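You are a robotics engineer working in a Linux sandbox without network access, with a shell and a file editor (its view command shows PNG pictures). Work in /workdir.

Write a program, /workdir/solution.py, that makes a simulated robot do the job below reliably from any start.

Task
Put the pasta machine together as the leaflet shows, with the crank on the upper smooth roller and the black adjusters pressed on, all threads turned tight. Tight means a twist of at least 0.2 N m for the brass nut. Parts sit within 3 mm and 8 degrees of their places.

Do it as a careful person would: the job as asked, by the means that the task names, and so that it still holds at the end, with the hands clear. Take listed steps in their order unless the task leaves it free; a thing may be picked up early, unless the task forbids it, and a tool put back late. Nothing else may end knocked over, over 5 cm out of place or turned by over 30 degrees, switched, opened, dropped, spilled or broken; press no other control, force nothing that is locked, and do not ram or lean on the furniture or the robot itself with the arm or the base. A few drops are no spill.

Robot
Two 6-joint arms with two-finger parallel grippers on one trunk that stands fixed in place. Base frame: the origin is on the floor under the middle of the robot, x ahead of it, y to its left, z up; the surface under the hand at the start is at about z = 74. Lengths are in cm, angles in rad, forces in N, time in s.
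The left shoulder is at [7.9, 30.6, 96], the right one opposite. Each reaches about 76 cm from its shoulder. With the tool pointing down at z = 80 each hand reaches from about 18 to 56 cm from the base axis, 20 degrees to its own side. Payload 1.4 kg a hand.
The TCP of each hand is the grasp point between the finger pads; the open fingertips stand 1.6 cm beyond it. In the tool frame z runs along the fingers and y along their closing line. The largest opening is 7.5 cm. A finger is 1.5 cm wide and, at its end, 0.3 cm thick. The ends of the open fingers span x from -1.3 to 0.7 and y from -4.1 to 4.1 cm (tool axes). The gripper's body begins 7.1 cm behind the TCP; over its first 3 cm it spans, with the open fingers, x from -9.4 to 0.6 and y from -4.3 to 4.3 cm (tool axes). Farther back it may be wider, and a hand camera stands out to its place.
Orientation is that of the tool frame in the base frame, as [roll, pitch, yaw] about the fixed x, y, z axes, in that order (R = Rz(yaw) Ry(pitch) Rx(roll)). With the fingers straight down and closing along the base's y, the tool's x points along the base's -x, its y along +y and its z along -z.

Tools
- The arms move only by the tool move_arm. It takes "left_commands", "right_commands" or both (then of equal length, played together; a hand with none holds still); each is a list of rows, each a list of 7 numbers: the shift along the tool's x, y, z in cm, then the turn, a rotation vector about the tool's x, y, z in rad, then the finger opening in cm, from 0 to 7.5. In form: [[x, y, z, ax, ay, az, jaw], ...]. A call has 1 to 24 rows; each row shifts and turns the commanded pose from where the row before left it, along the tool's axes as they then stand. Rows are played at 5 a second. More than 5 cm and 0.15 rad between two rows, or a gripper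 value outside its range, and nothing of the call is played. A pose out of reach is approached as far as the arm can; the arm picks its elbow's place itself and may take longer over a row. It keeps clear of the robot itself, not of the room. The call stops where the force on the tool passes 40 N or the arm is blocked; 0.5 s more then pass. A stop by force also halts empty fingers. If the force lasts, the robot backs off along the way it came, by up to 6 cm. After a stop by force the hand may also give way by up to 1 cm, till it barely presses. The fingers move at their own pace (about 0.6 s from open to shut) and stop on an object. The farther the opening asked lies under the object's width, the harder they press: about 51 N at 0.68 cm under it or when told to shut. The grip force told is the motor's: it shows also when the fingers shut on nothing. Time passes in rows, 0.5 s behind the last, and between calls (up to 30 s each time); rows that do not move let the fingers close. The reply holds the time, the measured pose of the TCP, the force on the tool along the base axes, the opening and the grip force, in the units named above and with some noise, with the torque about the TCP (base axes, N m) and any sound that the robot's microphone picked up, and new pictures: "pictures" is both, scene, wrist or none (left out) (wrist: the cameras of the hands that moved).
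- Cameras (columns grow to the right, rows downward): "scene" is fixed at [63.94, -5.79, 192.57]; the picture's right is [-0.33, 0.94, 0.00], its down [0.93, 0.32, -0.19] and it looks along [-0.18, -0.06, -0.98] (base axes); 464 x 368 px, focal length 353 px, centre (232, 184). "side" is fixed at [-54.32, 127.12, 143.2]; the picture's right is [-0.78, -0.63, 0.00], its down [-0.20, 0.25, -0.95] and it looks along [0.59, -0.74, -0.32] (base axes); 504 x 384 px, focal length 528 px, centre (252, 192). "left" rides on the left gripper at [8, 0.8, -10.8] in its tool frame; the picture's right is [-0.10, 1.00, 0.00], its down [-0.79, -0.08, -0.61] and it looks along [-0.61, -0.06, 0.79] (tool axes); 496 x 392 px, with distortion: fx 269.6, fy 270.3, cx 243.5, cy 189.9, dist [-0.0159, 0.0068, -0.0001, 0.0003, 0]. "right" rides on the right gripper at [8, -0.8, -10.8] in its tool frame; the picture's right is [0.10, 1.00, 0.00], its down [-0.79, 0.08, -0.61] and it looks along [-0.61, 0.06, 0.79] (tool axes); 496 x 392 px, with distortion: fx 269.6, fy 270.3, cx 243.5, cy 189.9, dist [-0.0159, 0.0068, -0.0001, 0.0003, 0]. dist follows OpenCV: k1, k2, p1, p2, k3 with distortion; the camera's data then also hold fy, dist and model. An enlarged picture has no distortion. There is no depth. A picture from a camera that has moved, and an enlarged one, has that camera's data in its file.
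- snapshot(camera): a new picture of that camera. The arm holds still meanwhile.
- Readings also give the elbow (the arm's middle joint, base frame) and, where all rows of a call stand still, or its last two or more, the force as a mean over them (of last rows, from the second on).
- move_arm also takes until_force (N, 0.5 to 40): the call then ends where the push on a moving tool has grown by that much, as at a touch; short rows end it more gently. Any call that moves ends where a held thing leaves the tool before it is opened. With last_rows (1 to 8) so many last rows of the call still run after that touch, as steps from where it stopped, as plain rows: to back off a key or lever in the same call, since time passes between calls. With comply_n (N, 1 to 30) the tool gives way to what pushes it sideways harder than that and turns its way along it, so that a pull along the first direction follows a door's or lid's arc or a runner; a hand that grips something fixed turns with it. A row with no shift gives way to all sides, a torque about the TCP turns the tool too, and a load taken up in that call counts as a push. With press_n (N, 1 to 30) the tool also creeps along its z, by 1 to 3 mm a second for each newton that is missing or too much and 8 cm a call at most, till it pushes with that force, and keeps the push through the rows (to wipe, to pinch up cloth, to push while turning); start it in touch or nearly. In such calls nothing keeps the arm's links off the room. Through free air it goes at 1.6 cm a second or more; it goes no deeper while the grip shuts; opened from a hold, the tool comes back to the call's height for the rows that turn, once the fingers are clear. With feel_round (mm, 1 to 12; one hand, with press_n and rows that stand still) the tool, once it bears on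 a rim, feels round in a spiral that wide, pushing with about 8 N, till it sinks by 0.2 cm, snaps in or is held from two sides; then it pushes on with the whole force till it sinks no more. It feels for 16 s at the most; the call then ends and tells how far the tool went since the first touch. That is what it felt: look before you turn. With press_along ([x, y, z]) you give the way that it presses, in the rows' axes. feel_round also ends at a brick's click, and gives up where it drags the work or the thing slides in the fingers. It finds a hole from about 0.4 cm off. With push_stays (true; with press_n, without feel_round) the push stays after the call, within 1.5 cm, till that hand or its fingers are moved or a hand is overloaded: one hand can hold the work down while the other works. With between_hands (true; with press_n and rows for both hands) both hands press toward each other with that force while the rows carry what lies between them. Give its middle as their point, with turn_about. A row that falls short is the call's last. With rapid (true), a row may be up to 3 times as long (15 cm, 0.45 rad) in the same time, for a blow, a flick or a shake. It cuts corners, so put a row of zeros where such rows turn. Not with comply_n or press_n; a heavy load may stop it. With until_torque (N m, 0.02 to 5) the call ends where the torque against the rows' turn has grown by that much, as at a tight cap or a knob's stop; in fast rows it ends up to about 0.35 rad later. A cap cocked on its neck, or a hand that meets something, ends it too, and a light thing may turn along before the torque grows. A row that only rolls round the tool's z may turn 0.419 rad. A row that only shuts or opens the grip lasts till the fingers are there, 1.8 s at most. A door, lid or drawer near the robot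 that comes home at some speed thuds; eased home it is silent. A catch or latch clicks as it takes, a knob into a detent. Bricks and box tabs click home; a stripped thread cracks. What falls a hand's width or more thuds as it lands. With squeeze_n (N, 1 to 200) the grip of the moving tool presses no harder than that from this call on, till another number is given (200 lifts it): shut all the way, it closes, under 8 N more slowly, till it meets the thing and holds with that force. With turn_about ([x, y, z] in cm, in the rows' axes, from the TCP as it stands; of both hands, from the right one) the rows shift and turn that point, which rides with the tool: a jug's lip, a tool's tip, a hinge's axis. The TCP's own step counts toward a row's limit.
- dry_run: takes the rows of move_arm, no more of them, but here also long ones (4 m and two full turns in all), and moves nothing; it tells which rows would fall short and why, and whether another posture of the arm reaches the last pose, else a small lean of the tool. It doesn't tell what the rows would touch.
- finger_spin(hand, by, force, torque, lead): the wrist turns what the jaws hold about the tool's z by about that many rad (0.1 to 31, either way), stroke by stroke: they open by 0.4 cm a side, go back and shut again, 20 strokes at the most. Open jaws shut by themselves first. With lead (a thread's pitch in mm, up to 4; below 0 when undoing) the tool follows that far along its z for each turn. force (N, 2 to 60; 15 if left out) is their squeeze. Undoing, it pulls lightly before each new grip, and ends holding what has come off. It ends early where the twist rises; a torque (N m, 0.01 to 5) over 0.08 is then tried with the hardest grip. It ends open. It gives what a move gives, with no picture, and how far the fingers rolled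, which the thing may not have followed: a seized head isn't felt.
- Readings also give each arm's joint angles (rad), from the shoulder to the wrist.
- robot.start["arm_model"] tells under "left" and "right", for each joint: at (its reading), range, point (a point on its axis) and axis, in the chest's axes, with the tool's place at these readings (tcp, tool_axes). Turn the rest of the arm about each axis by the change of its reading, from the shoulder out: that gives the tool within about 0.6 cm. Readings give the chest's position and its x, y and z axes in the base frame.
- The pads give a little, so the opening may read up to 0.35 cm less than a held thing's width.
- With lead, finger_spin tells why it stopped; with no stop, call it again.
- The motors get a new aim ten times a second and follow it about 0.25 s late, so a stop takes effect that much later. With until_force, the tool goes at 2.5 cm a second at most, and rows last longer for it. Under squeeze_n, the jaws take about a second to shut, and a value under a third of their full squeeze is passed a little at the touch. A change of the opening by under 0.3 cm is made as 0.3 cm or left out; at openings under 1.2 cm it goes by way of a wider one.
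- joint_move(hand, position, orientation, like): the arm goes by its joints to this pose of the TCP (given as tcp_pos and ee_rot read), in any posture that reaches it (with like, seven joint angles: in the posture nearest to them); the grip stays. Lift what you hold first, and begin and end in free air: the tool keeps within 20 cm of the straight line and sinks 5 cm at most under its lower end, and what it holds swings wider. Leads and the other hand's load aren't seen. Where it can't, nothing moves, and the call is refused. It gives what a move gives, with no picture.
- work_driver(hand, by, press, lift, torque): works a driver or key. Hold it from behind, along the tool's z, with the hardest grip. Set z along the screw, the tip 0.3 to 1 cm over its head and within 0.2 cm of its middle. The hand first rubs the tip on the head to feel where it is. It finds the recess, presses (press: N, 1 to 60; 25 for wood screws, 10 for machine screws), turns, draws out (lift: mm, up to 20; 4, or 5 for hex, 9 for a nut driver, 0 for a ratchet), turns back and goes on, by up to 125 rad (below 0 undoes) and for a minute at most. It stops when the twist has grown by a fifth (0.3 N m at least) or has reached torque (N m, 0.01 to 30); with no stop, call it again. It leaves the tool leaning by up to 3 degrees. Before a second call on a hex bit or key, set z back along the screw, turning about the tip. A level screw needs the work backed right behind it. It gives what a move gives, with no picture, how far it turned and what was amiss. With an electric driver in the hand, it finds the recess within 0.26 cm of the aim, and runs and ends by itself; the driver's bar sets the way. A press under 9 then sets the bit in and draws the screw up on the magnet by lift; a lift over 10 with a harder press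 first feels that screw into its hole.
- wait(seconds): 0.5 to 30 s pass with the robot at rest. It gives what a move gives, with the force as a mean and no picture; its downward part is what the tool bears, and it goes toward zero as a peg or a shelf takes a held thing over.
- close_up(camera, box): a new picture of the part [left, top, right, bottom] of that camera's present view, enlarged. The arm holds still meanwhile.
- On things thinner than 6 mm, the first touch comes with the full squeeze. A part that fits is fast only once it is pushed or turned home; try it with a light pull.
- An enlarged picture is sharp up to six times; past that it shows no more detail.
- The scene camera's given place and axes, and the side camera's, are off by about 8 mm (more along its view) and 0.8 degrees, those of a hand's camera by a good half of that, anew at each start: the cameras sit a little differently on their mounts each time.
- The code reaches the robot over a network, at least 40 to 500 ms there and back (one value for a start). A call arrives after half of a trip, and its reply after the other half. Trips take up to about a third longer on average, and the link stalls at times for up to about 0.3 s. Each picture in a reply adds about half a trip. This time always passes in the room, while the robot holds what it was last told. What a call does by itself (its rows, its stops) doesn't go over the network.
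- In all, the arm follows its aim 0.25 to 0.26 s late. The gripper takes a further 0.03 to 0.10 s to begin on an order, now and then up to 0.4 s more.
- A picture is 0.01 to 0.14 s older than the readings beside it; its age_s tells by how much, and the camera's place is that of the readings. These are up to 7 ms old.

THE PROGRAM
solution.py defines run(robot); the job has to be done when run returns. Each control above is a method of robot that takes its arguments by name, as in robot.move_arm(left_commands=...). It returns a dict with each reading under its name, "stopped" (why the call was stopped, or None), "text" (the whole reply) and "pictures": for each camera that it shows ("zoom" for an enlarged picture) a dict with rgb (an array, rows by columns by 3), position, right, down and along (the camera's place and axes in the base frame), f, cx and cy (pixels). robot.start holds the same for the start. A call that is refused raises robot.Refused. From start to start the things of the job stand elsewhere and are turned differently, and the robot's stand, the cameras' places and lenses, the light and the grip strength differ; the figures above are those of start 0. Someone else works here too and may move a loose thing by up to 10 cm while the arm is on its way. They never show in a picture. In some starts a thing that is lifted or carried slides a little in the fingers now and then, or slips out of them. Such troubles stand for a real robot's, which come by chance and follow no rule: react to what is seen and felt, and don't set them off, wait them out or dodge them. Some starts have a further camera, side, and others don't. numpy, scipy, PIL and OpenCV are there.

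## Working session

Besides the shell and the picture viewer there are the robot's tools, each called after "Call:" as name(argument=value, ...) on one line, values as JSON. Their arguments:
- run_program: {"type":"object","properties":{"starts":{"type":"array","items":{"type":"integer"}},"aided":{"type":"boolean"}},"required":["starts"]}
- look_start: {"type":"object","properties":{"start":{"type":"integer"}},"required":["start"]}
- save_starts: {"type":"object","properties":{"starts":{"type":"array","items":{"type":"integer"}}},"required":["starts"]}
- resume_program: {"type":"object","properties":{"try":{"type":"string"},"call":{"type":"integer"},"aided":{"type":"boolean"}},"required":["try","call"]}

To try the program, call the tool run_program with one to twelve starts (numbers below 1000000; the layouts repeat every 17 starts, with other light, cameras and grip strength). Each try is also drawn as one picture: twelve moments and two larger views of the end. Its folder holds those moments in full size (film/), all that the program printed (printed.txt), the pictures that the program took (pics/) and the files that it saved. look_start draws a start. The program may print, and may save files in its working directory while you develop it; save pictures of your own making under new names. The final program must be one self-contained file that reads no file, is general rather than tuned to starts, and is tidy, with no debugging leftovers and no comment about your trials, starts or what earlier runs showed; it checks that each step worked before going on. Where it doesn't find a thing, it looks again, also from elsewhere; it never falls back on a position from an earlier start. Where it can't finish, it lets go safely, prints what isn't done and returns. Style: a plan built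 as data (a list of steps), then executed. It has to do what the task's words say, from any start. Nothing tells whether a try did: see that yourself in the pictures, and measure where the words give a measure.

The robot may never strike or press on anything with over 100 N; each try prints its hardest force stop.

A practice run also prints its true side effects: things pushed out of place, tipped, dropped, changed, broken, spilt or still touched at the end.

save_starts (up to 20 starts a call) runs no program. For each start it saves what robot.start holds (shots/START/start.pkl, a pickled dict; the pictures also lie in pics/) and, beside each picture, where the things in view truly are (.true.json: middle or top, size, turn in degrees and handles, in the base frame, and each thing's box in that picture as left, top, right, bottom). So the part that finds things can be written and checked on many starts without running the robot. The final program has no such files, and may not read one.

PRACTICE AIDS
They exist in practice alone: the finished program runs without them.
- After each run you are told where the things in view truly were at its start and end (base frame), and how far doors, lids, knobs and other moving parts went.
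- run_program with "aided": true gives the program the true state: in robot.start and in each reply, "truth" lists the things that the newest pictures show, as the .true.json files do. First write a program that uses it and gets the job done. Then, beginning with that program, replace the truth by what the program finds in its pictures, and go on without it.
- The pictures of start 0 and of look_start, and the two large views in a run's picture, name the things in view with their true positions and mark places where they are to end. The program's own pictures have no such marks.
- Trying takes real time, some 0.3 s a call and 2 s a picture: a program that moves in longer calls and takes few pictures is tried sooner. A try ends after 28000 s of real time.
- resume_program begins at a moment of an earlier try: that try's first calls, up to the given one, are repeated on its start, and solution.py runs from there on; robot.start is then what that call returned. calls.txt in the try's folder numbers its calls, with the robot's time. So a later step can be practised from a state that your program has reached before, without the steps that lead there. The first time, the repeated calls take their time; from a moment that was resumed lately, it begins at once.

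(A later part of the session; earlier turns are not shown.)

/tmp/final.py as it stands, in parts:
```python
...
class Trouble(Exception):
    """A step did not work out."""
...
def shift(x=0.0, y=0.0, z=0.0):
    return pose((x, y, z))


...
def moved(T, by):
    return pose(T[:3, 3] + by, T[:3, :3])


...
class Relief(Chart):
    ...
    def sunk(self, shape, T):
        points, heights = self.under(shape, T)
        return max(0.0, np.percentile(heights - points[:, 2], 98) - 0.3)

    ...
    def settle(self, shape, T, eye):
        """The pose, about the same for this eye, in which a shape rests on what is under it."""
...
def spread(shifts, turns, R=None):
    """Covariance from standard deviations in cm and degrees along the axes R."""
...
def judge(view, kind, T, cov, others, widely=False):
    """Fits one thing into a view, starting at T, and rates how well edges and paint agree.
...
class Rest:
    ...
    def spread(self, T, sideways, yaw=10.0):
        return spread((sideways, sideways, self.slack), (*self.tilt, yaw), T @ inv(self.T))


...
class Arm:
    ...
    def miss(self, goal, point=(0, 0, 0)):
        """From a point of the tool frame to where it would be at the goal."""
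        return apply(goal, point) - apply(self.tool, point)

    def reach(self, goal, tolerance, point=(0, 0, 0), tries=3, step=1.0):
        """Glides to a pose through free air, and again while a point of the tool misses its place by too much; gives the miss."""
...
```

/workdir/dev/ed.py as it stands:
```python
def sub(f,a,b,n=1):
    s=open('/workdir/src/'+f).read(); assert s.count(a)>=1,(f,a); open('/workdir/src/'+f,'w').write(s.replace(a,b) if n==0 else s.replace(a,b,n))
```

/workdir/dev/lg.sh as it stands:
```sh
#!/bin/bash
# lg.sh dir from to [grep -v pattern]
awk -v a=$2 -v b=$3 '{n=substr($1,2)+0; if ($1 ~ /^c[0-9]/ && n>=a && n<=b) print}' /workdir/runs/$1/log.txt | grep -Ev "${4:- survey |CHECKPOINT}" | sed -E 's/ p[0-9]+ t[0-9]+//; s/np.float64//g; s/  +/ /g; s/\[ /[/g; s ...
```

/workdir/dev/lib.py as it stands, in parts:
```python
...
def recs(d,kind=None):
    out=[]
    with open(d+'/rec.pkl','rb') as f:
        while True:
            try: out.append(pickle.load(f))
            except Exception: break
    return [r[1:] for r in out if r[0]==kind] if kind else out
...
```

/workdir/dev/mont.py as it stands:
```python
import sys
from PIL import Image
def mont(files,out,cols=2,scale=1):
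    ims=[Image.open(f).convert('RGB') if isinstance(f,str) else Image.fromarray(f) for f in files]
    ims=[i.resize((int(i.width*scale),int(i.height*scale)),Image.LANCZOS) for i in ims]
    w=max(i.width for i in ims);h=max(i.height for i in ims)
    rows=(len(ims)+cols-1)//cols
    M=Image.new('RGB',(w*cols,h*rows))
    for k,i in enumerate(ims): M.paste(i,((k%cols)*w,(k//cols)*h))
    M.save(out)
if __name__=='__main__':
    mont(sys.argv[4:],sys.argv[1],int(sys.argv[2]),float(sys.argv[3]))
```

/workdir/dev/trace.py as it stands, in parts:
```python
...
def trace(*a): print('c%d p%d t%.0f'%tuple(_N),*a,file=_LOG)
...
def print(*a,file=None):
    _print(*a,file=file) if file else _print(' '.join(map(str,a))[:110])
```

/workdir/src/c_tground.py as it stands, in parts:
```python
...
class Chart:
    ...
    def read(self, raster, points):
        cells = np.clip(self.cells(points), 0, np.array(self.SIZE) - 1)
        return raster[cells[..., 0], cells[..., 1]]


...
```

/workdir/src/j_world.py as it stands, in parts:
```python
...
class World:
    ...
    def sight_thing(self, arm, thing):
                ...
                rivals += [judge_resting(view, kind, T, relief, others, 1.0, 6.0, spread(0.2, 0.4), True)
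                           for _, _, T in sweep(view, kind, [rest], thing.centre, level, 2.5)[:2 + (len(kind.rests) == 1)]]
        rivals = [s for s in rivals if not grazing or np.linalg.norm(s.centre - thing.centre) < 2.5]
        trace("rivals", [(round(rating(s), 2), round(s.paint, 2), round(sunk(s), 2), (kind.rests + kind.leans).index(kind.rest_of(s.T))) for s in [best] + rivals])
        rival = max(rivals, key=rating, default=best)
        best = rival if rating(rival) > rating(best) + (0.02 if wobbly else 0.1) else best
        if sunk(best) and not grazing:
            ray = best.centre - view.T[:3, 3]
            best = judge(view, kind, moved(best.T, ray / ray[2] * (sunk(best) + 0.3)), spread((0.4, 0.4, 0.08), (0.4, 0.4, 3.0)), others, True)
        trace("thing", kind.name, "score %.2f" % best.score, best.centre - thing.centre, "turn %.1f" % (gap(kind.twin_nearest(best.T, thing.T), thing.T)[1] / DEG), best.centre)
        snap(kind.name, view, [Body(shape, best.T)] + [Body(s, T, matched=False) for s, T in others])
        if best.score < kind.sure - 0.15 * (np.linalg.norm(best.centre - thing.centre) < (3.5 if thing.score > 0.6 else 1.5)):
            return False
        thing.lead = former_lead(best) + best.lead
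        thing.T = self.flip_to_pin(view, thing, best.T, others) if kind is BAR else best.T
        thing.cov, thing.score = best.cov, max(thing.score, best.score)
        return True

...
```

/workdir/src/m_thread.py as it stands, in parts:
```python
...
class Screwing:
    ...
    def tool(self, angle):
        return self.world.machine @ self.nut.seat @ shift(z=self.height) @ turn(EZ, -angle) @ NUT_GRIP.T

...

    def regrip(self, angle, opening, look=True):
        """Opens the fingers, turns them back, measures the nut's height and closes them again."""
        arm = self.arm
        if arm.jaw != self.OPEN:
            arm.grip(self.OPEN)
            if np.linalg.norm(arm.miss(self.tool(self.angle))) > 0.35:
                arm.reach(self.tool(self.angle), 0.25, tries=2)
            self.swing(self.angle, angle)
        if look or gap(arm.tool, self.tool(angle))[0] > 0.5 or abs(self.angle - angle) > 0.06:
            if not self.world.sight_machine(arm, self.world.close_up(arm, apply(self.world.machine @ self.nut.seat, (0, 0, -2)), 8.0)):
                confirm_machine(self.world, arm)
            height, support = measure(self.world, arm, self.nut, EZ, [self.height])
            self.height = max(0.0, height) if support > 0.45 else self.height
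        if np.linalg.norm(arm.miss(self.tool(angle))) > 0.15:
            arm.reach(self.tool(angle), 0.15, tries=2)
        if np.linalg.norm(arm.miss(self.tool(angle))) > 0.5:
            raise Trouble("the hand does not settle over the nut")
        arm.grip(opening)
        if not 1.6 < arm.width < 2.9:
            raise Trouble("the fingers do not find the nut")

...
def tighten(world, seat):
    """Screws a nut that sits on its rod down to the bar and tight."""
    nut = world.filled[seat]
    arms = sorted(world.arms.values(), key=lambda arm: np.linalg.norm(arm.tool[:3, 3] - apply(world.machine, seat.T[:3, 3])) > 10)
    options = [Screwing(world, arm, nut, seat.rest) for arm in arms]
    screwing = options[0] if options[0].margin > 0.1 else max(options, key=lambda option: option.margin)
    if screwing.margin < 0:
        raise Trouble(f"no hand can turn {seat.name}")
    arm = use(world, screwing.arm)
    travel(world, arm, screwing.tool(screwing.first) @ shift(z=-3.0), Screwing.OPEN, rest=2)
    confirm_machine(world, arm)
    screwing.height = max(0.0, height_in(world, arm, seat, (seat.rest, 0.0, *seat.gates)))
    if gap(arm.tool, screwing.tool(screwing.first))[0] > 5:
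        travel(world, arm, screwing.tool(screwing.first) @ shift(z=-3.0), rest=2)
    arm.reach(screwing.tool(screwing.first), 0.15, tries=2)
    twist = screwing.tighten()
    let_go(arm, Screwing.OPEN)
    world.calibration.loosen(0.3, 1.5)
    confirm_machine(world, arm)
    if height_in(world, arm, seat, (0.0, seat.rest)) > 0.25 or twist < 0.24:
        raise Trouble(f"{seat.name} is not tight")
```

```bash
cd /workdir; bash dev/lg.sh 066_start127 660 760 "survey|xxx" | cut -c1-190 | head -70
```

```text
c660 measure brass nut support .81 seen 174 [-.02 0. .03] [.1 -.44 0.]
c664 drive 6.67 h .02 .06 .024 [-1.8, -2.3, 1.1] 21.6 2.37 [-.12 -0. -.01]
c665 drive 7.14 h .01 .03 .024 [-1.5, -1.0, .5] 21.3 2.37 [-.17 .06 -.04]
c666 drive 7.61 h .00 .05 .022 [-1.7, -1.8, 1.6] 21.6 2.37 [-.14 .17 .01]
c667 drive 8.09 h .00 .05 .021 [-.4, -1.6, 1.6] 22.0 2.37 [-.09 .21 .03]
c668 drive 8.56 h .00 .05 .021 [.2, 1.0, .4] 21.4 2.37 [-.04 .22 -.02]
c669 drive 9.03 h .00 .05 .023 [1.4, .8, 1.2] 21.1 2.37 [.07 .23 .01]
c670 drive 9.50 h .00 .05 .025 [.6, .0, 2.2] 21.6 2.37 [.15 .21 .04]
c674 sight right support .86 seen 460 strain 4.6 [.02 .03 .03] [.07 -.08 0.]
c675 measure brass nut support .82 seen 173 [-.03 .01 -.06] [.08 -.55 0.]
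c679 drive 6.67 h .00 .07 .022 [-.9, -1.8, 2.4] 21.3 2.39 [-.07 0. -.04]
c680 drive 7.14 h .00 .04 .028 [-.3, -.9, .7] 21.3 2.39 [-.11 .07 -.02]
c681 drive 7.61 h .00 .03 .017 [-1.4, -1.5, .6] 21.5 2.39 [-.06 .13 .01]
c682 drive 8.09 h .00 .22 .041 [-3.7, -1.7, .7] 20.5 2.39 [-.01 .14 .01]
c686 sight right support .72 seen 646 strain 2.7 [.05 .01 .06] [-.01 -.16 -0.]
c686 sight right support .85 seen 646 strain 3.0 [.17 .07 .13] [-.38 .06 .05]
c687 measure brass nut support .85 seen 174 [-.01 .03 .05] [-.41 -.16 -0.]
c689 TROUBLE the hand does not settle over the nut 
c711 sight None support .85 seen 910 strain 5.9 [-.08 -.16 .01] [.01 .03 -.06]
c711 STEP tighten the brass nut at the crank end
c714 sight right support .80 seen 836 strain 9.4 [-.09 .11 .01] [.16 .11 .13]
c715 measure brass nut support .74 seen 160 [-.01 .03 -.01] [-.52 -.32 -0.]
c718 sight right support .78 seen 512 strain 6.1 [.02 -.09 -.03] [-.12 .05 -.08]
c719 measure brass nut support .81 seen 145 [-.03 .01 -.15] [-.14 -.57 -0.]
c721 TROUBLE the hand does not settle over the nut 
c742 sight None support .86 seen 910 strain .6 [.04 -.02 0.] [-.01 .02 -.01]
c745 sight left support .80 seen 859 strain .2 [.03 -.01 .01] [-.01 .03 .04]
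c748 sight left support .84 seen 928 strain 1.2 [-.02 -.08 .03] [-.01 .07 -.01]
c751 sight right support .80 seen 664 strain 5.0 [.05 -.04 .11] [.03 -.11 -.05]
c753 sight right support .72 seen 784 strain 2.8 [-.07 .01 -.02] [-.04 .13 .14]
c753 sight right support .73 seen 783 strain .4 [-.11 .02 -.04] [-.17 .07 .22]
c753 STEP tighten the brass nut at the crank end
c756 sight right support .80 seen 797 strain 3.4 [0. .04 .08] [.18 -.16 -.06]
c757 measure brass nut support .77 seen 159 [-.01 .03 -.02] [-.52 -.27 -0.]
c759 sight right support .84 seen 450 strain .9 [-.03 .01 -0.] [.01 .05 -.02]
c760 measure brass nut support .81 seen 173 [-.02 .01 -.1] [.03 -.46 -0.]
```

```bash
cd /workdir; bash dev/lg.sh 066_start123 46 135 "sight|survey [^g]" | cut -c1-170 | head -50; echo; bash dev/lg.sh 066_start124 70 115 "sight|survey" | cut -c1-170 | head -30
```

```text
c46 rivals [((.8), 1.0, (.37), 0)]
c46 thing gear guard score .57 [-.07 -.16 .06] turn .4 [59.77 -5.21 79.19]
c46 pick right gear guard off .19 .4 room 2.95 margin .70
c49 closing [.12 .07 -.11]
c65 TROUBLE the fingers missed the gear guard 
c79 survey gear guard [([60.3, -3.6, 79.3], -129, (.8))]
c79 STEP bring the base within reach
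c79 berth [37. 6. 73.86] -90.0
c82 rivals [((.84), 1.0, (.35), 0)]
c82 thing gear guard score .56 [-.58 -1.77 -.2] turn 1.1 [59.71 -5.36 79.06]
c82 pick right gear guard off 1.89 1.1 room 2.27 margin 1.09
c85 rivals [((.64), 1.0, .0, 0), ((.79), 1.0, .0, 0), ((.63), 1.0, .0, 0), ((.38), 1.0, .0, 1), ((.39), .92, .0, 1), ((.44), .92, .0, 2), ((.46), 1.0, (.22), 2), ((.57), 
c85 thing gear guard score .79 [.9 1.42 .18] turn .5 [60.62 -3.94 79.24]
c85 pick left gear guard off 1.70 .5 room 2.95 margin .90
c88 rivals [((.84), 1.0, (.34), 0)]
c88 thing gear guard score .57 [-.9 -1.49 -.17] turn .9 [59.71 -5.43 79.07]
c88 pick right gear guard off 1.77 .9 room 2.34 margin 1.10
c91 rivals [((.67), 1.0, .0, 0)]
c91 thing gear guard score .67 [.91 1.45 .19] turn 179.8 [60.62 -3.98 79.26]
c91 pick left gear guard off 1.25 179.8 room .09 margin -3.04
c93 rivals [((.81), 1.0, .0, 0)]
c93 thing gear guard score .81 [.08 .19 .1] turn 179.2 [60.7 -3.78 79.36]
c93 pick left gear guard off 2.36 179.2 room -1.09 margin -3.04
c96 rivals [((.83), 1.0, (.32), 0)]
c96 thing gear guard score .57 [-.98 -1.53 -.27] turn 1.1 [59.73 -5.31 79.08]
c96 pick right gear guard off 1.85 1.1 room 2.38 margin 1.10
c96 TROUBLE no grip works for the gear guard 
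c110 survey gear guard [([60.3, -3.6, 79.3], -129, (.8))]
c120 STEP bring the base within reach
c120 berth [37. 6. 73.87] -90.0
c122 rivals [((.88), 1.0, (.2), 0)]
c122 thing gear guard score .62 [-.37 -1.2 -.19] turn 1.1 [59.93 -4.8 79.07]
c122 pick right gear guard off 1.29 1.1 room 2.37 margin 1.09
c125 closing [-.08 .04 .03]
c129 held gear guard support .67 seen 238 [.12 -.05 .56] [.85 -4.78 .22] width 4.92
c132 held gear guard support .63 seen 239 [-0. -0. -.02] [-.03 .14 -.01] width 4.92
c134 put gear guard [-.04 -.05 -.2]

c70 closing [-.03 .18 .06]
c74 held gear guard support .85 seen 179 [-.11 -.02 .18] [.33 .32 .37] width 4.94
c78 held gear guard support .88 seen 179 [-0. .01 -.03] [-.06 -.2 -.13] width 4.94
c80 put gear guard [.22 -.2 -.1]
c85 rivals [((.69), .71, .0, 0)]
c85 thing crank score .77 [-.22 .03 -.03] turn .6 [37.6 -10.8 74.9]
c85 pick right crank off .22 .6 room .39 margin .84
c87 closing [.08 .08 -.04]
c91 held crank support .73 seen 181 [-.14 .05 -.09] [-.78 -.49 -.04] width 1.86
c91 TROUBLE the right arm finds no free way 
c95 held crank support .60 seen 184 [-0. .01 -.01] [-.01 .13 -.28] width 1.86
c95 held crank support .63 seen 185 [-.07 0. .15] [-1.81 1.39 -.57] width 1.86
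c97 put crank [.04 .1 -.13]
```

```bash
cd /workdir; ls runs/066_start123/ov | sed -n 1,60p | grep -i guard | head; python3 dev/mont.py /tmp/m.jpg 2 0.8 runs/066_start123/ov/0082_gear_guard.jpg runs/066_start123/ov/0085_gear_guard.jpg; cd dev; python3 - <<'E'
from lib import *
R=recs('/workdir/runs/066_start127')
r=[a for a in R if a[0]=='reach']
big=[(k,a[1],a[2].round(2)) for k,a in enumerate(r) if np.linalg.norm(a[2])>0.4]
print(len(r)); 
for b in big: print(b)
E
sed -n 683,690p ../runs/066_start127/calls.txt; sed -n 712,722p ../runs/066_start127/calls.txt
```

```text
0044_gear_guard.jpg
0044_gear_guard.pkl
0046_gear_guard.jpg
0046_gear_guard.pkl
0082_gear_guard.jpg
0082_gear_guard.pkl
0085_gear_guard.jpg
0085_gear_guard.pkl
0088_gear_guard.jpg
0088_gear_guard.pkl
104
(2, 'right', array([-0.35, -0.08, -0.33]))
(33, 'left', array([ 0.24, -0.59,  0.45]))
(34, 'left', array([-0.31,  0.25, -0.22]))
(37, 'right', array([0.65, 0.18, 0.17]))
(59, 'right', array([-0.2 , -0.14, -0.33]))
(72, 'right', array([0.63, 0.22, 0.35]))
(73, 'right', array([ 0.54,  0.32, -1.27]))
(74, 'right', array([ 0.55,  0.31, -1.23]))
(75, 'right', array([ 0.53,  0.4 , -1.19]))
(76, 'right', array([ 0.52,  0.41, -1.2 ]))
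683 1363.0 s move_arm
684 1364.3 s move_arm
685 1366.7 s move_arm
686 1366.9 s close_up
687 1367.4 s close_up
688 1368.9 s move_arm
689 1370.0 s move_arm
690 1371.3 s wait
712 1395.4 s move_arm
713 1399.2 s move_arm
714 1399.4 s close_up
715 1400.0 s close_up
716 1402.4 s move_arm
717 1404.1 s move_arm
718 1404.4 s close_up
719 1404.9 s close_up
720 1406.9 s move_arm
721 1408.6 s move_arm
722 1409.8 s wait
```

View /tmp/m.jpg

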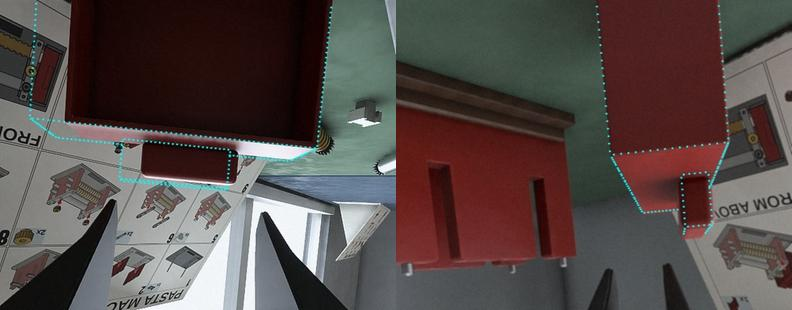

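```bash
cd /workdir; python3 - <<'E'
import glob,re
for f in sorted(glob.glob('runs/05[3-7]*/log.txt')+glob.glob('runs/06[46]*/log.txt')):
    L=open(f).read().split('\n')
    for k,l in enumerate(L):
        if ' rivals ' in l:
            R=eval(l.split('rivals ')[1].replace('np.float64',''))
            b=R[0]; r=max(R[1:],key=lambda x:x[0],default=b)
            if r[0]>b[0]+0.1: b=r
            if b[2]>0:
                t=next(x for x in L[k:] if ' thing ' in x); s=float(t.split('score')[1].split()[0])
                first=(b[0]+.2*b[2])/(.6+.4*b[1])
                nxt=[x for x in L[k+2:k+14] if 'TROUBLE' in x or ' held ' in x][:1]
                print(f[5:17],t.split()[0],t.split('thing ')[1].split(' score')[0],'sunk %.2f first %.2f final %.2f'%(b[2],first,s),t.split('score')[1][5:32], (nxt[0].split(' ',3)[3][:45] if nxt else ''))
E
grep -n "def grazes" -A4 src/e_view.py
```

```text
053_start102 c413 top bar sunk 0.10 first 0.85 final 0.76  [-0.43 -0.71  0.19] turn 2 TROUBLE the fingers missed the top bar 
053_start102 c471 top bar sunk 0.05 first 0.93 final 0.78  [-0.22  0.3   0.21] turn 0 held top bar support 0.95 seen 366 [-0.36  0.
053_start103 c295 side frame sunk 0.16 first 0.80 final 0.71  [-0.53 -0.33 -0.74] turn 1 held side frame support 0.75 seen 218 [ 0.2  
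053_start103 c786 top bar sunk 0.11 first 0.66 final 0.83  [-6.82 -1.48  0.64] turn 1 held top bar support 0.93 seen 225 [ 0.19 -0.
054_start106 c72 gear guard sunk 0.22 first 0.91 final 0.59  [-0.25 -1.15 -0.07] turn 0 held gear guard support 0.62 seen 246 [-0.13 
054_start106 c470 top bar sunk 0.21 first 0.82 final 0.70  [-0.41 -0.39 -0.47] turn 2 TEXT ['stopped in row 1 (right hand): the hel
054_start106 c518 top bar sunk 0.19 first 0.84 final 0.73  [-0.36 -0.59 -0.5 ] turn 2 held top bar support 0.87 seen 407 [-0.08  0.
054_start106 c901 gear guard sunk 0.15 first 0.87 final 0.59  [-0.35 -0.06 -0.01] turn 0 held gear guard support 0.89 seen 276 [-0.34 
054_start110 c191 smooth roller sunk 0.48 first 1.15 final 0.74  [ 0.13 -0.23 -0.19] turn 2 held smooth roller support 0.71 seen 179 [-0.
055_start112 c276 ribbed roller sunk 0.24 first 0.93 final 0.68  [-0.63  0.05 -0.93] turn 0 held ribbed roller support 0.64 seen 157 [ 0.
055_start112 c388 top bar sunk 0.20 first 0.91 final 0.69  [-0.24 -1.15 -0.6 ] turn 1 held top bar support 0.68 seen 184 [ 0.17 -0.
055_start113 c1580 crank sunk 0.98 first 0.19 final -0.00 0 [-0.35  3.38  0.24] turn  TROUBLE the crank is not where it was 
055_start115 c214 smooth roller sunk 0.12 first 0.92 final 0.67  [-0.37 -0.26 -0.83] turn 0 held smooth roller support 0.60 seen 182 [-0.
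055_start116 c258 smooth roller sunk 0.08 first 1.20 final 0.96  [-0.04  0.8  -0.64] turn 0 TROUBLE no hand can get at the smooth roller 
055_start116 c286 smooth roller sunk 0.02 first 1.20 final 0.99  [-0.    0.77 -0.66] turn 0 TROUBLE no hand can get at the smooth roller 
055_start116 c316 smooth roller sunk 0.02 first 1.20 final 0.99  [-0.03  0.77 -0.67] turn 1 TROUBLE no hand can get at the smooth roller 
055_start116 c375 smooth roller sunk 0.08 first 1.20 final 0.97  [-0.1   0.81 -0.65] turn 0 TROUBLE no hand can get at the smooth roller 
057_start118 c742 brass nut sunk 0.25 first 0.78 final 0.47  [-2.73 -1.24  0.01] turn 0 
057_start118 c746 brass nut sunk 0.26 first 0.79 final 0.48  [-2.38 -1.53  0.07] turn 0 
057_start118 c750 brass nut sunk 0.28 first 0.78 final 0.44  [-3.37 -0.26 -0.07] turn 0 TROUBLE the right arm finds no free way 
057_start118 c754 brass nut sunk 0.25 first 0.80 final 0.45  [-2.01 -1.78  0.13] turn 0 TROUBLE the right arm finds no free way 
057_start118 c758 brass nut sunk 0.28 first 0.78 final 0.44  [-3.42 -0.32  0.01] turn 0 TROUBLE the right arm finds no free way 
057_start119 c329 smooth roller sunk 0.09 first 0.99 final 0.83  [ 0.59  1.05 -1.17] turn 0 held smooth roller support 0.62 seen 179 [0.2
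057_start119 c331 smooth roller sunk 0.39 first 0.98 final 0.53  [0.4  0.9  0.38] turn 0.5  held smooth roller support 0.62 seen 179 [0.2
057_start119 c366 smooth roller sunk 0.04 first 0.92 final 0.63  [ 0.07  0.21 -0.45] turn 0 held smooth roller support 0.78 seen 161 [0.0
057_start119 c1059 gear guard sunk 0.03 first 0.89 final 0.78  [-0.04 -0.09 -0.18] turn 0 held gear guard support 0.91 seen 312 [-0.06 
057_start149 c200 smooth roller sunk 2.06 first 0.96 final 0.44  [0.08 3.05 0.56] turn 1.7  TROUBLE the smooth roller is not where it was
057_start149 c202 smooth roller sunk 0.13 first 0.62 final 0.48  [ 0.33  2.28 -0.16] turn 1 TROUBLE the smooth roller is not where it was
057_start149 c238 smooth roller sunk 1.76 first 1.14 final 0.47  [-0.53  3.01  0.37] turn 3 TROUBLE the fingers missed the smooth roller 
057_start149 c240 smooth roller sunk 0.09 first 0.78 final 0.58  [-0.15  1.32  0.07] turn 1 TROUBLE the fingers missed the smooth roller 
057_start149 c277 smooth roller sunk 1.80 first 1.10 final 0.44  [0.15 2.89 0.44] turn 2.8  TROUBLE the fingers missed the smooth roller 
057_start149 c317 smooth roller sunk 1.86 first 1.09 final 0.44  [0.18 2.91 0.88] turn 2.2  
057_start149 c319 smooth roller sunk 0.24 first 0.60 final 0.26  [-1.16  1.62 -0.05] turn 1 
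057_start149 c321 smooth roller sunk 1.77 first 1.14 final 0.65  [-0.85 -2.25 -0.  ] turn 1 
057_start149 c323 smooth roller sunk 0.05 first 0.74 final 0.32  [-0.71  4.96  0.09] turn 2 
057_start149 c325 smooth roller sunk 1.66 first 1.32 final 0.62  [-0.49 -0.27 -0.02] turn 0 
057_start149 c329 smooth roller sunk 0.64 first 1.02 final 0.48  [-0.03  3.33  0.19] turn 1 
057_start149 c331 smooth roller sunk 0.57 first 0.97 final 0.30  [-1.19  0.49 -0.28] turn 3 
057_start149 c333 smooth roller sunk 1.56 first 1.38 final 0.63  [-1.07 -6.03 -0.1 ] turn 3 TROUBLE no grip works for the smooth roller 
057_start149 c337 smooth roller sunk 0.54 first 1.27 final 0.40  [-0.6   2.26 -0.05] turn 2 TROUBLE no grip works for the smooth roller 
057_start149 c339 smooth roller sunk 1.54 first 1.42 final 0.45  [-0.04 -2.99  0.07] turn 2 TROUBLE no grip works for the smooth roller 
057_start149 c341 smooth roller sunk 1.01 first 1.59 final 0.56  [-0.09  2.64  0.04] turn 5 TROUBLE no grip works for the smooth roller 
057_start149 c379 smooth roller sunk 2.02 first 1.04 final 0.45  [-0.19  3.24  0.92] turn 1 TROUBLE the smooth roller is not where it was
057_start149 c381 smooth roller sunk 0.28 first 0.71 final 0.41  [-1.86  2.24 -0.04] turn 1 TROUBLE the smooth roller is not where it was
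057_start149 c479 ribbed roller sunk 0.73 first 1.06 final 0.75  [ 0.01  2.15 -0.57] turn 4 held ribbed roller support 0.57 seen 144 [0.0
057_start149 c481 ribbed roller sunk 0.05 first 0.99 final 0.69  [-0.06  0.    0.09] turn 1 held ribbed roller support 0.57 seen 144 [0.0
057_start149 c501 smooth roller sunk 0.19 first 0.63 final 0.43  [-0.59  4.22  1.17] turn 1 held smooth roller support 0.66 seen 155 [0.0
057_start149 c503 smooth roller sunk 0.22 first 1.22 final 0.93  [-0.22 -0.2   0.62] turn 3 held smooth roller support 0.66 seen 155 [0.0
057_start149 c505 smooth roller sunk 0.54 first 1.15 final 0.54  [-0.32  0.75  0.49] turn 1 held smooth roller support 0.66 seen 155 [0.0
057_start150 c110 slide block sunk 0.04 first 0.90 final 0.55  [-2.07 -1.04 -0.1 ] turn 0 TROUBLE the fingers missed the slide block 
057_start150 c141 slide block sunk 0.05 first 0.91 final 0.53  [-2.05 -1.01 -0.07] turn 0 
057_start150 c147 slide block sunk 0.08 first 0.92 final 0.55  [-2.25 -0.93 -0.07] turn 0 TROUBLE no grip works for the slide block 
057_start150 c153 slide block sunk 0.06 first 0.91 final 0.55  [-2.23 -0.86 -0.06] turn 0 TROUBLE no grip works for the slide block 
066_start123 c44 gear guard sunk 0.35 first 0.92 final 0.58  [-0.45 -1.46 -0.12] turn 1 TROUBLE the fingers missed the gear guard 
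066_start123 c46 gear guard sunk 0.37 first 0.87 final 0.57  [-0.07 -0.16  0.06] turn 0 TROUBLE the fingers missed the gear guard 
066_start123 c82 gear guard sunk 0.35 first 0.91 final 0.56  [-0.58 -1.77 -0.2 ] turn 1 
066_start123 c88 gear guard sunk 0.34 first 0.91 final 0.57  [-0.9  -1.49 -0.17] turn 0 TROUBLE no grip works for the gear guard 
066_start123 c96 gear guard sunk 0.32 first 0.89 final 0.57  [-0.98 -1.53 -0.27] turn 1 TROUBLE no grip works for the gear guard 
066_start123 c122 gear guard sunk 0.20 first 0.92 final 0.62  [-0.37 -1.2  -0.19] turn 1 held gear guard support 0.67 seen 238 [ 0.12 
066_start123 c367 smooth roller sunk 0.50 first 1.06 final 0.80  [ 0.02  0.25 -0.24] turn 2 held smooth roller support 0.81 seen 161 [-0.
066_start123 c878 gear guard sunk 0.13 first 0.90 final 0.59  [-0.22 -0.14 -0.11] turn 1 held gear guard support 0.92 seen 288 [0.08 0
066_start125 c450 top bar sunk 0.01 first 0.94 final 0.84  [-0.11 -0.61  0.06] turn 1 TROUBLE the fingers missed the top bar 
83:    def grazes(self, point):
84-        """Whether the camera sees a point from hardly above the table."""
85-        return unit(self.T[:3, 3] - point)[2] < 0.33
86-
87-    def mask(self, placed):
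```

```bash
cd /workdir/dev; python3 - <<'E'
from ed import sub
sub('j_world.py','''            best = judge(view, kind, moved(best.T, ray / ray[2] * (sunk(best) + 0.3)), spread((0.4, 0.4, 0.08), (0.4, 0.4, 3.0)), others, True)
''','''            lifted = judge(view, kind, moved(best.T, ray / ray[2] * (sunk(best) + 0.3)), spread((0.4, 0.4, 0.08), (0.4, 0.4, 3.0)), others, True)
            trace("lifted %.2f %.2f" % (best.score, lifted.score))
            best = lifted if lifted.score > best.score - 0.05 else best
''')
sub('m_thread.py','''    def regrip(self, angle, opening, look=True):''','''    def settle(self, angle):
        """Brings the open fingers round the nut, if need be anew from above."""
        for _ in range(3):
            if np.linalg.norm(self.arm.miss(self.tool(angle))) < 0.15 or self.arm.reach(self.tool(angle), 0.15, tries=2) < 0.5:
                return
            trace("POOR: nut miss", self.arm.miss(self.tool(angle)))
            self.arm.reach(self.tool(angle) @ shift(z=-2.0), 0.2)
        raise Trouble("the hand does not settle over the nut")

    def regrip(self, angle, opening, look=True):''')
sub('m_thread.py','''        if np.linalg.norm(arm.miss(self.tool(angle))) > 0.15:
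            arm.reach(self.tool(angle), 0.15, tries=2)
        if np.linalg.norm(arm.miss(self.tool(angle))) > 0.5:
            raise Trouble("the hand does not settle over the nut")
''','''        self.settle(angle)
''')
sub('m_thread.py','''    arm.reach(screwing.tool(screwing.first), 0.15, tries=2)
''','''    arm.reach(screwing.tool(screwing.first) @ shift(z=-2.0), 0.25)
    screwing.settle(screwing.first)
''')
E
cd ..; python3 dev/build.py dev/trace.py; python3 dev/final.py /tmp/final.py
```

```text
3522 lines; longest 157
```

Call:
run_program(starts=[129,130,131,134,136,137])

```text
start 129: the program ran to its end; ended at 2126 s after 989 calls; force stops 0; side effects: none; picture: runs/067_start129/film.png
truly, at the start (base frame, cm): machine base middle [49.6, 11.0, 80.6], turned -88.0 degrees; smooth roller middle [61.0, 26.9, 75.3], turned -88.0 degrees; ribbed roller middle [46.0, 38.1, 76.6], turned -107.0 degrees; smooth roller middle [52.2, 36.3, 76.6], turned -107.0 degrees; ribbed roller middle [33.5, 41.8, 76.6], turned -107.0 degrees; slide block middle [34.6, 14.0, 75.0], turned -141.0 degrees; slide block middle [36.7, 21.4, 75.0], turned 138.0 degrees; side frame middle [55.6, -21.8, 79.9], turned -101.0 degrees; top bar middle [67.0, -7.2, 75.1], turned -33.0 degrees; slide block middle [61.5, 3.0, 75.0], turned -168.0 degrees; slide block middle [36.5, 7.9, 75.0], turned -103.0 degrees; side frame middle [54.2, -28.7, 79.9], turned -101.0 degrees; top bar middle [37.8, -22.2, 76.3], turned -93.0 degrees; gear guard middle [66.2, 35.0, 79.4], turned -4.0 degrees; crank handle middle [35.0, -1.2, 75.0], turned -96.0 degrees; brass nut middle [43.2, -32.5, 74.9], turned -143.0 degrees
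truly, at the end (base frame, cm): machine base middle [39.3, 7.1, 80.6], turned -91.0 degrees; smooth roller middle [42.8, 4.8, 82.1], turned -90.0 degrees; ribbed roller middle [35.8, 4.6, 79.5], turned -90.0 degrees; smooth roller middle [42.9, 4.6, 79.5], turned -90.0 degrees; ribbed roller middle [35.8, 4.9, 82.1], turned -90.0 degrees; slide block middle [35.9, 13.6, 83.6], turned -90.0 degrees; slide block middle [42.8, -3.0, 83.6], turned 90.0 degrees; side frame middle [39.2, -3.0, 80.3], turned -90.0 degrees; top bar middle [39.2, -3.0, 85.8], turned -90.0 degrees; slide block middle [35.8, -2.9, 83.6], turned -90.0 degrees; slide block middle [42.8, 13.6, 83.6], turned -90.0 degrees; side frame middle [39.4, 13.6, 80.3], turned -90.0 degrees; top bar middle [39.4, 13.6, 85.8], turned -90.0 degrees; gear guard middle [39.4, 16.6, 80.6], turned -90.0 degrees; crank handle middle [42.6, -7.7, 79.2], turned -91.0 degrees; brass nut middle [39.2, -3.0, 86.9], turned 68.0 degrees
the upper smooth roller has left the fingers
fit the upper smooth roller: the smooth roller slipped out of the fingers
fit the front slide block at the crank end: the right arm finds no free way
the crank has left the fingers
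fit the crank: the crank slipped out of the fingers
the pasta machine is put together

start 130: the program ran to its end; ended at 2259 s after 1272 calls; force stops 0; side effects: none; picture: runs/067_start130/film.png
truly, at the start (base frame, cm): machine base middle [49.9, -2.4, 80.6], turned 91.0 degrees; smooth roller middle [40.6, 27.3, 76.6], turned -89.0 degrees; ribbed roller middle [47.1, 27.4, 76.6], turned -89.0 degrees; smooth roller middle [60.7, 29.3, 75.5], turned 149.0 degrees; ribbed roller middle [34.1, 27.1, 76.6], turned -89.0 degrees; slide block middle [32.6, 2.2, 75.0], turned -62.0 degrees; slide block middle [46.8, -21.2, 75.0], turned 93.0 degrees; side frame middle [54.5, -28.7, 79.9], turned -91.0 degrees; top bar middle [41.8, -27.6, 75.8], turned 172.0 degrees; slide block middle [29.4, 27.7, 75.0], turned 158.0 degrees; slide block middle [39.1, 11.2, 75.0], turned 131.0 degrees; side frame middle [54.4, -35.7, 79.9], turned -91.0 degrees; top bar middle [51.6, -44.9, 75.1], turned 141.0 degrees; gear guard middle [65.8, 14.6, 79.4], turned 135.0 degrees; crank handle middle [35.4, -10.1, 75.0], turned -70.0 degrees; brass nut middle [65.4, -10.0, 74.9], turned -94.0 degrees
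truly, at the end (base frame, cm): machine base middle [43.9, -1.7, 80.6], turned 89.0 degrees; smooth roller middle [40.5, 0.5, 82.1], turned 89.0 degrees; ribbed roller middle [47.5, 0.5, 82.1], turned 89.0 degrees; smooth roller middle [40.5, 0.6, 79.5], turned 89.0 degrees; ribbed roller middle [47.5, 0.7, 79.5], turned 89.0 degrees; slide block middle [47.6, 8.4, 83.6], turned 90.0 degrees; slide block middle [47.4, -8.3, 83.6], turned 89.0 degrees; side frame middle [44.1, 8.3, 80.3], turned -90.0 degrees; top bar middle [44.0, 8.3, 85.8], turned 89.0 degrees; slide block middle [40.4, -8.3, 83.6], turned 89.0 degrees; slide block middle [40.6, 8.3, 83.6], turned 90.0 degrees; side frame middle [43.9, -8.3, 80.3], turned -91.0 degrees; top bar middle [43.9, -8.2, 85.8], turned 89.0 degrees; gear guard middle [43.9, -11.2, 80.6], turned 89.0 degrees; crank handle middle [40.7, 13.0, 79.2], turned 90.0 degrees; brass nut middle [44.0, 8.3, 86.9], turned -76.0 degrees
bring the base within reach: the crank is not where it was
fit the side frame at the crank end: the side frame at the crank end does not go home
fit the side frame at the crank end: the side frame at the crank end does not go home
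fit the side frame at the crank end: the side frame at the crank end does not go home
the pasta machine is put together

start 131: the program ran to its end; ended at 2182 s after 1011 calls; force stops 0; side effects: none; picture: runs/067_start131/film.png
truly, at the start (base frame, cm): machine base middle [62.1, 6.4, 80.6], turned 72.0 degrees; smooth roller middle [46.5, 42.7, 76.6], turned -85.0 degrees; ribbed roller middle [53.0, 43.3, 76.6], turned -85.0 degrees; smooth roller middle [59.4, 43.8, 76.6], turned -85.0 degrees; ribbed roller middle [40.0, 42.2, 76.6], turned -85.0 degrees; slide block middle [34.4, 40.8, 75.0], turned 123.0 degrees; slide block middle [39.6, -0.9, 75.0], turned 174.0 degrees; side frame middle [58.4, -14.6, 79.9], turned -81.0 degrees; top bar middle [62.5, -16.9, 75.9], turned 98.0 degrees; slide block middle [34.6, 45.7, 75.0], turned 154.0 degrees; slide block middle [55.6, 23.7, 75.0], turned -176.0 degrees; side frame middle [59.5, -21.5, 79.9], turned -81.0 degrees; top bar middle [40.0, -15.9, 76.3], turned -61.0 degrees; gear guard middle [73.7, 34.7, 79.4], turned -73.0 degrees; crank handle middle [40.5, 8.1, 75.0], turned -122.0 degrees; brass nut middle [47.2, 21.7, 74.9], turned 149.0 degrees
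truly, at the end (base frame, cm): machine base middle [41.4, 4.9, 80.6], turned 86.0 degrees; smooth roller middle [38.0, 7.5, 79.5], turned 86.0 degrees; ribbed roller middle [45.0, 6.9, 79.5], turned 86.0 degrees; smooth roller middle [38.0, 7.3, 82.1], turned 86.0 degrees; ribbed roller middle [45.1, 6.9, 82.1], turned 86.0 degrees; slide block middle [38.5, 15.1, 83.6], turned 86.0 degrees; slide block middle [37.5, -1.4, 83.6], turned 86.0 degrees; side frame middle [41.0, -1.6, 80.3], turned -94.0 degrees; top bar middle [42.0, 15.0, 85.8], turned 86.0 degrees; slide block middle [44.5, -1.8, 83.6], turned 86.0 degrees; slide block middle [45.5, 14.7, 83.6], turned -94.0 degrees; side frame middle [42.0, 14.9, 80.3], turned -94.0 degrees; top bar middle [40.9, -1.6, 85.8], turned 86.0 degrees; gear guard middle [40.8, -4.5, 80.6], turned 86.0 degrees; crank handle middle [39.0, 19.8, 79.2], turned 85.0 degrees; brass nut middle [40.9, -1.6, 86.9], turned 1.0 degrees
fit the adjuster at the guard end: the adjuster is not where it was
the pasta machine is put together

start 134: the program ran to its end; ended at 1812 s after 910 calls; force stops 0; side effects: none; picture: runs/067_start134/film.png
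truly, at the start (base frame, cm): machine base middle [49.9, 2.4, 80.6], turned -91.0 degrees; smooth roller middle [47.2, 34.4, 76.6], turned -100.0 degrees; ribbed roller middle [53.6, 33.3, 76.6], turned -100.0 degrees; smooth roller middle [70.6, 27.7, 75.4], turned 6.0 degrees; ribbed roller middle [40.8, 35.5, 76.6], turned -100.0 degrees; slide block middle [63.7, 15.1, 75.0], turned 156.0 degrees; slide block middle [50.4, 17.8, 75.0], turned 21.0 degrees; side frame middle [54.7, -24.0, 79.9], turned -90.0 degrees; top bar middle [28.9, -20.2, 75.1], turned -177.0 degrees; slide block middle [66.6, 10.1, 75.0], turned 177.0 degrees; slide block middle [60.8, 9.8, 75.0], turned 13.0 degrees; side frame middle [54.7, -31.0, 79.9], turned -90.0 degrees; top bar middle [38.4, -31.7, 76.3], turned 95.0 degrees; gear guard middle [64.5, -1.1, 79.4], turned 140.0 degrees; crank handle middle [33.7, -7.0, 75.0], turned -94.0 degrees; brass nut middle [52.6, -14.8, 74.9], turned -46.0 degrees
truly, at the end (base frame, cm): machine base middle [40.6, 2.1, 80.6], turned -92.0 degrees; smooth roller middle [44.1, -0.5, 79.5], turned -92.0 degrees; ribbed roller middle [37.1, -0.2, 82.1], turned -92.0 degrees; smooth roller middle [44.0, -0.3, 82.1], turned -92.0 degrees; ribbed roller middle [37.0, -0.2, 79.5], turned -92.0 degrees; slide block middle [37.4, 8.7, 83.6], turned -92.0 degrees; slide block middle [43.7, -8.1, 83.6], turned 88.0 degrees; side frame middle [40.9, 8.6, 80.3], turned -92.0 degrees; top bar middle [40.9, 8.6, 85.8], turned -92.0 degrees; slide block middle [36.8, -7.9, 83.6], turned 88.0 degrees; slide block middle [44.4, 8.5, 83.6], turned 88.0 degrees; side frame middle [40.2, -8.0, 80.3], turned -92.0 degrees; top bar middle [40.2, -8.1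, 85.8], turned -92.0 degrees; gear guard middle [41.0, 11.5, 80.6], turned -93.0 degrees; crank handle middle [43.5, -12.8, 79.2], turned -92.0 degrees; brass nut middle [40.2, -8.0, 86.9], turned 156.0 degrees
the pasta machine is put together

start 136: the program ran to its end; ended at 1647 s after 806 calls; force stops 0; side effects: pm guard is still touched; picture: runs/067_start136/film.png
truly, at the start (base frame, cm): machine base middle [49.6, -5.1, 80.6], turned -90.0 degrees; smooth roller middle [48.0, 25.2, 76.6], turned -105.0 degrees; ribbed roller middle [54.3, 23.5, 76.6], turned -105.0 degrees; smooth roller middle [67.7, 20.7, 75.5], turned 164.0 degrees; ribbed roller middle [41.8, 26.8, 76.6], turned -105.0 degrees; slide block middle [38.8, 10.0, 75.0], turned 142.0 degrees; slide block middle [30.7, -9.9, 75.0], turned -149.0 degrees; side frame middle [56.8, -37.5, 79.9], turned -85.0 degrees; top bar middle [40.2, -54.4, 75.1], turned -85.0 degrees; slide block middle [35.0, 0.9, 75.0], turned 29.0 degrees; slide block middle [66.0, -14.1, 75.0], turned 90.0 degrees; side frame middle [57.4, -44.5, 79.9], turned -85.0 degrees; top bar middle [61.0, -27.0, 75.1], turned -83.0 degrees; gear guard middle [62.2, -0.8, 79.4], turned 9.0 degrees; crank handle middle [35.6, -19.5, 75.0], turned -92.0 degrees; brass nut middle [36.1, -27.3, 74.9], turned 113.0 degrees
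truly, at the end (base frame, cm): machine base middle [42.2, -1.1, 80.6], turned -80.0 degrees; smooth roller middle [46.0, -2.7, 79.5], turned -80.0 degrees; ribbed roller middle [39.2, -4.0, 82.1], turned -80.0 degrees; smooth roller middle [46.1, -2.8, 82.1], turned -80.0 degrees; ribbed roller middle [39.1, -4.1, 79.5], turned -80.0 degrees; slide block middle [47.4, -10.4, 83.6], turned 101.0 degrees; slide block middle [44.5, 5.9, 83.6], turned -80.0 degrees; side frame middle [44.0, -11.0, 80.3], turned -79.0 degrees; top bar middle [41.0, 5.2, 85.8], turned -80.0 degrees; slide block middle [40.6, -11.7, 83.6], turned 101.0 degrees; slide block middle [37.6, 4.6, 83.6], turned 100.0 degrees; side frame middle [41.0, 5.3, 80.3], turned -80.0 degrees; top bar middle [44.0, -11.0, 85.8], turned -80.0 degrees; gear guard middle [35.1, 42.2, 78.7], turned -124.0 degrees; crank handle middle [35.6, -19.5, 75.0], turned -92.0 degrees; brass nut middle [44.0, -11.0, 86.9], turned 154.0 degrees
fit the gear guard: the gear guard slipped out of the fingers
fit the gear guard: the left arm finds no free way
fit the gear guard: the left arm finds no free way
fit the gear guard: the left arm finds no free way
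fit the gear guard: the left arm finds no free way
fit the gear guard: the left arm finds no free way
fit the gear guard: the left arm finds no free way
fit the gear guard: the left arm finds no free way
while letting go: the left arm finds no free way
not done: fit the gear guard; fit the adjuster at the guard end; press home the adjuster at the guard end; fit

start 137: the program ran to its end; ended at 2277 s after 1260 calls; force stops 0; side effects: none; picture: runs/067_start137/film.png
truly, at the start (base frame, cm): machine base middle [59.0, 14.0, 80.6], turned -81.0 degrees; smooth roller middle [39.7, 46.3, 76.6], turned -103.0 degrees; ribbed roller middle [46.1, 44.9, 76.6], turned -103.0 degrees; smooth roller middle [59.0, 50.1, 75.5], turned 36.0 degrees; ribbed roller middle [33.4, 47.7, 76.6], turned -103.0 degrees; slide block middle [44.7, 12.1, 75.0], turned -59.0 degrees; slide block middle [40.6, 20.9, 75.0], turned -87.0 degrees; side frame middle [54.7, -14.0, 79.9], turned -90.0 degrees; top bar middle [34.2, -12.9, 76.3], turned -110.0 degrees; slide block middle [30.7, 14.4, 75.0], turned 76.0 degrees; slide block middle [45.5, -6.3, 75.0], turned 95.0 degrees; side frame middle [54.7, -21.0, 79.9], turned -90.0 degrees; top bar middle [65.7, -6.5, 75.1], turned -80.0 degrees; gear guard middle [65.7, 33.8, 79.4], turned -101.0 degrees; crank handle middle [41.7, 3.8, 75.0], turned -78.0 degrees; brass nut middle [61.6, -28.5, 74.9], turned -106.0 degrees
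truly, at the end (base frame, cm): machine base middle [41.7, 5.2, 80.6], turned -101.0 degrees; smooth roller middle [44.7, 2.3, 79.5], turned -101.0 degrees; ribbed roller middle [37.8, 3.6, 79.5], turned -101.0 degrees; smooth roller middle [44.7, 2.3, 82.1], turned -101.0 degrees; ribbed roller middle [37.8, 3.5, 82.1], turned -101.0 degrees; slide block middle [39.5, 12.2, 83.6], turned -101.0 degrees; slide block middle [36.3, -4.0, 83.6], turned -101.0 degrees; side frame middle [43.0, 11.6, 80.3], turned -101.0 degrees; top bar middle [43.0, 11.5, 85.8], turned -101.0 degrees; slide block middle [43.2, -5.4, 83.6], turned -101.0 degrees; slide block middle [46.4, 11.0, 83.6], turned 79.0 degrees; side frame middle [39.7, -4.7, 80.3], turned -101.0 degrees; top bar middle [39.7, -4.7, 85.8], turned -101.0 degrees; gear guard middle [43.5, 14.5, 80.6], turned -101.0 degrees; crank handle middle [42.3, -10.0, 79.2], turned -101.0 degrees; brass nut middle [42.9, 11.6, 86.9], turned -62.0 degrees
fit the side frame at the guard end: the side frame slipped out of the fingers
fit the side frame at the guard end: the side frame at the guard end does not go in
the lower ribbed roller has left the fingers
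fit the lower ribbed roller: the ribbed roller slipped out of the fingers
fit the adjuster at the crank end: the adjuster slipped out of the fingers
the pasta machine is put together
```

```bash
cd /workdir; n=$(grep -m1 "LOST gear" runs/067_start136/log.txt | cut -d' ' -f1 | tr -d c); bash dev/lg.sh 067_start136 $((n-25)) 900 "survey|sight" | cut -c1-200 | head -40; tail -22 runs/067_start136/calls.txt; ls runs/067_start136/film
```

```text
c734 measure brass nut support .87 seen 179 [0. -.01 -.01] [-.03 .06 0.]
c738 drive 4.22 h .00 .32 .043 [-2.5, -.5, .4] 50.8 2.38 [-.07 .11 .16]
c739 drive 4.34 h .00 .39 .050 [-3.8, -1.3, -.4] 51.4 2.38 [-.09 .1 .17]
c739 tight .39 .04
c744 measure brass nut support .93 seen 165 [-.01 -.01 -.02] [.02 -.24 0.]
c744 CHECKPOINT 20 real 1733 cpu 92
c744 STEP fit the gear guard
c748 rivals [((.87), 1.0, .0, 0)]
c748 thing gear guard score .87 [.32 -.13 -.02] turn .3 [61.59 -1.81 79.41]
c748 pick left gear guard off .34 .3 room .82 margin .45
c751 closing [.01 -.19 .01]
c755 held gear guard support .85 seen 245 [-.03 -.02 -.01] [.46 -.05 -.01] width 4.94
c756 TEXT ['heard: thud', 'stopped in row 18 (left hand): the held thing left the tool; the commanded pose is now the measured one'] 'thud'
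c756 stopped left stopped in row 18 (left hand): the held thing left the tool; the commanded pose is now the measured one
c757 LOST gear guard [40.59 38.63 87.87]
c757 TROUBLE the gear guard slipped out of the fingers 
c774 STEP fit the gear guard
c777 rivals [((.85), 1.0, .0, 2), ((.79), 1.0, .0, 1), ((.86), 1.0, .0, 2), ((.78), 1.0, .0, 2)]
c777 thing gear guard score .85 [.4 .05 -.09] turn .9 [34.88 41.6 75.56]
c777 pick left gear guard off .45 .9 room .13 margin .41
c786 POOR: pick miss [.51 .41 -.15]
c789 rivals [((.83), 1.0, .0, 2), ((.58), 1.0, .0, 2), ((.82), 1.0, .0, 2)]
c789 thing gear guard score .83 [.08 -.01 .08] turn 1.7 [34.95 41.59 75.65]
c789 pick left gear guard off .24 1.7 room .05 margin .40
c794 closing [.08 .35 .11]
c798 held gear guard support .91 seen 153 [-.13 -0. -.09] [.27 1.63 .04] width 4.94
c799 TROUBLE the left arm finds no free way 
c800 TROUBLE the left arm finds no free way 
c801 TROUBLE the left arm finds no free way 
c802 TROUBLE the left arm finds no free way 
c803 TROUBLE the left arm finds no free way 
c804 TROUBLE the left arm finds no free way 
c805 TROUBLE the left arm finds no free way 
c806 END real 1864 cpu 140 rss 289
785 1581.2 s move_arm
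786 1582.5 s move_arm
787 1584.7 s move_arm
788 1587.8 s move_arm
789 1588.1 s close_up
790 1591.2 s move_arm
791 1592.5 s move_arm
792 1593.7 s move_arm
793 1595.7 s move_arm
794 1597.0 s move_arm
795 1599.0 s move_arm
796 1600.4 s move_arm
797 1602.8 s move_arm
798 1603.1 s close_up
799 1604.3 s joint_move
800 1609.5 s wait
801 1615.6 s wait
802 1622.0 s wait
803 1628.2 s wait
804 1634.4 s wait
805 1640.6 s wait
806 1646.9 s wait
00_0s.png
01_60s.png
02_107s.png
03_172s.png
04_277s.png
05_431s.png
06_592s.png
07_816s.png
08_1008s.png
09_1245s.png
10_1461s.png
11_1647s.png
```

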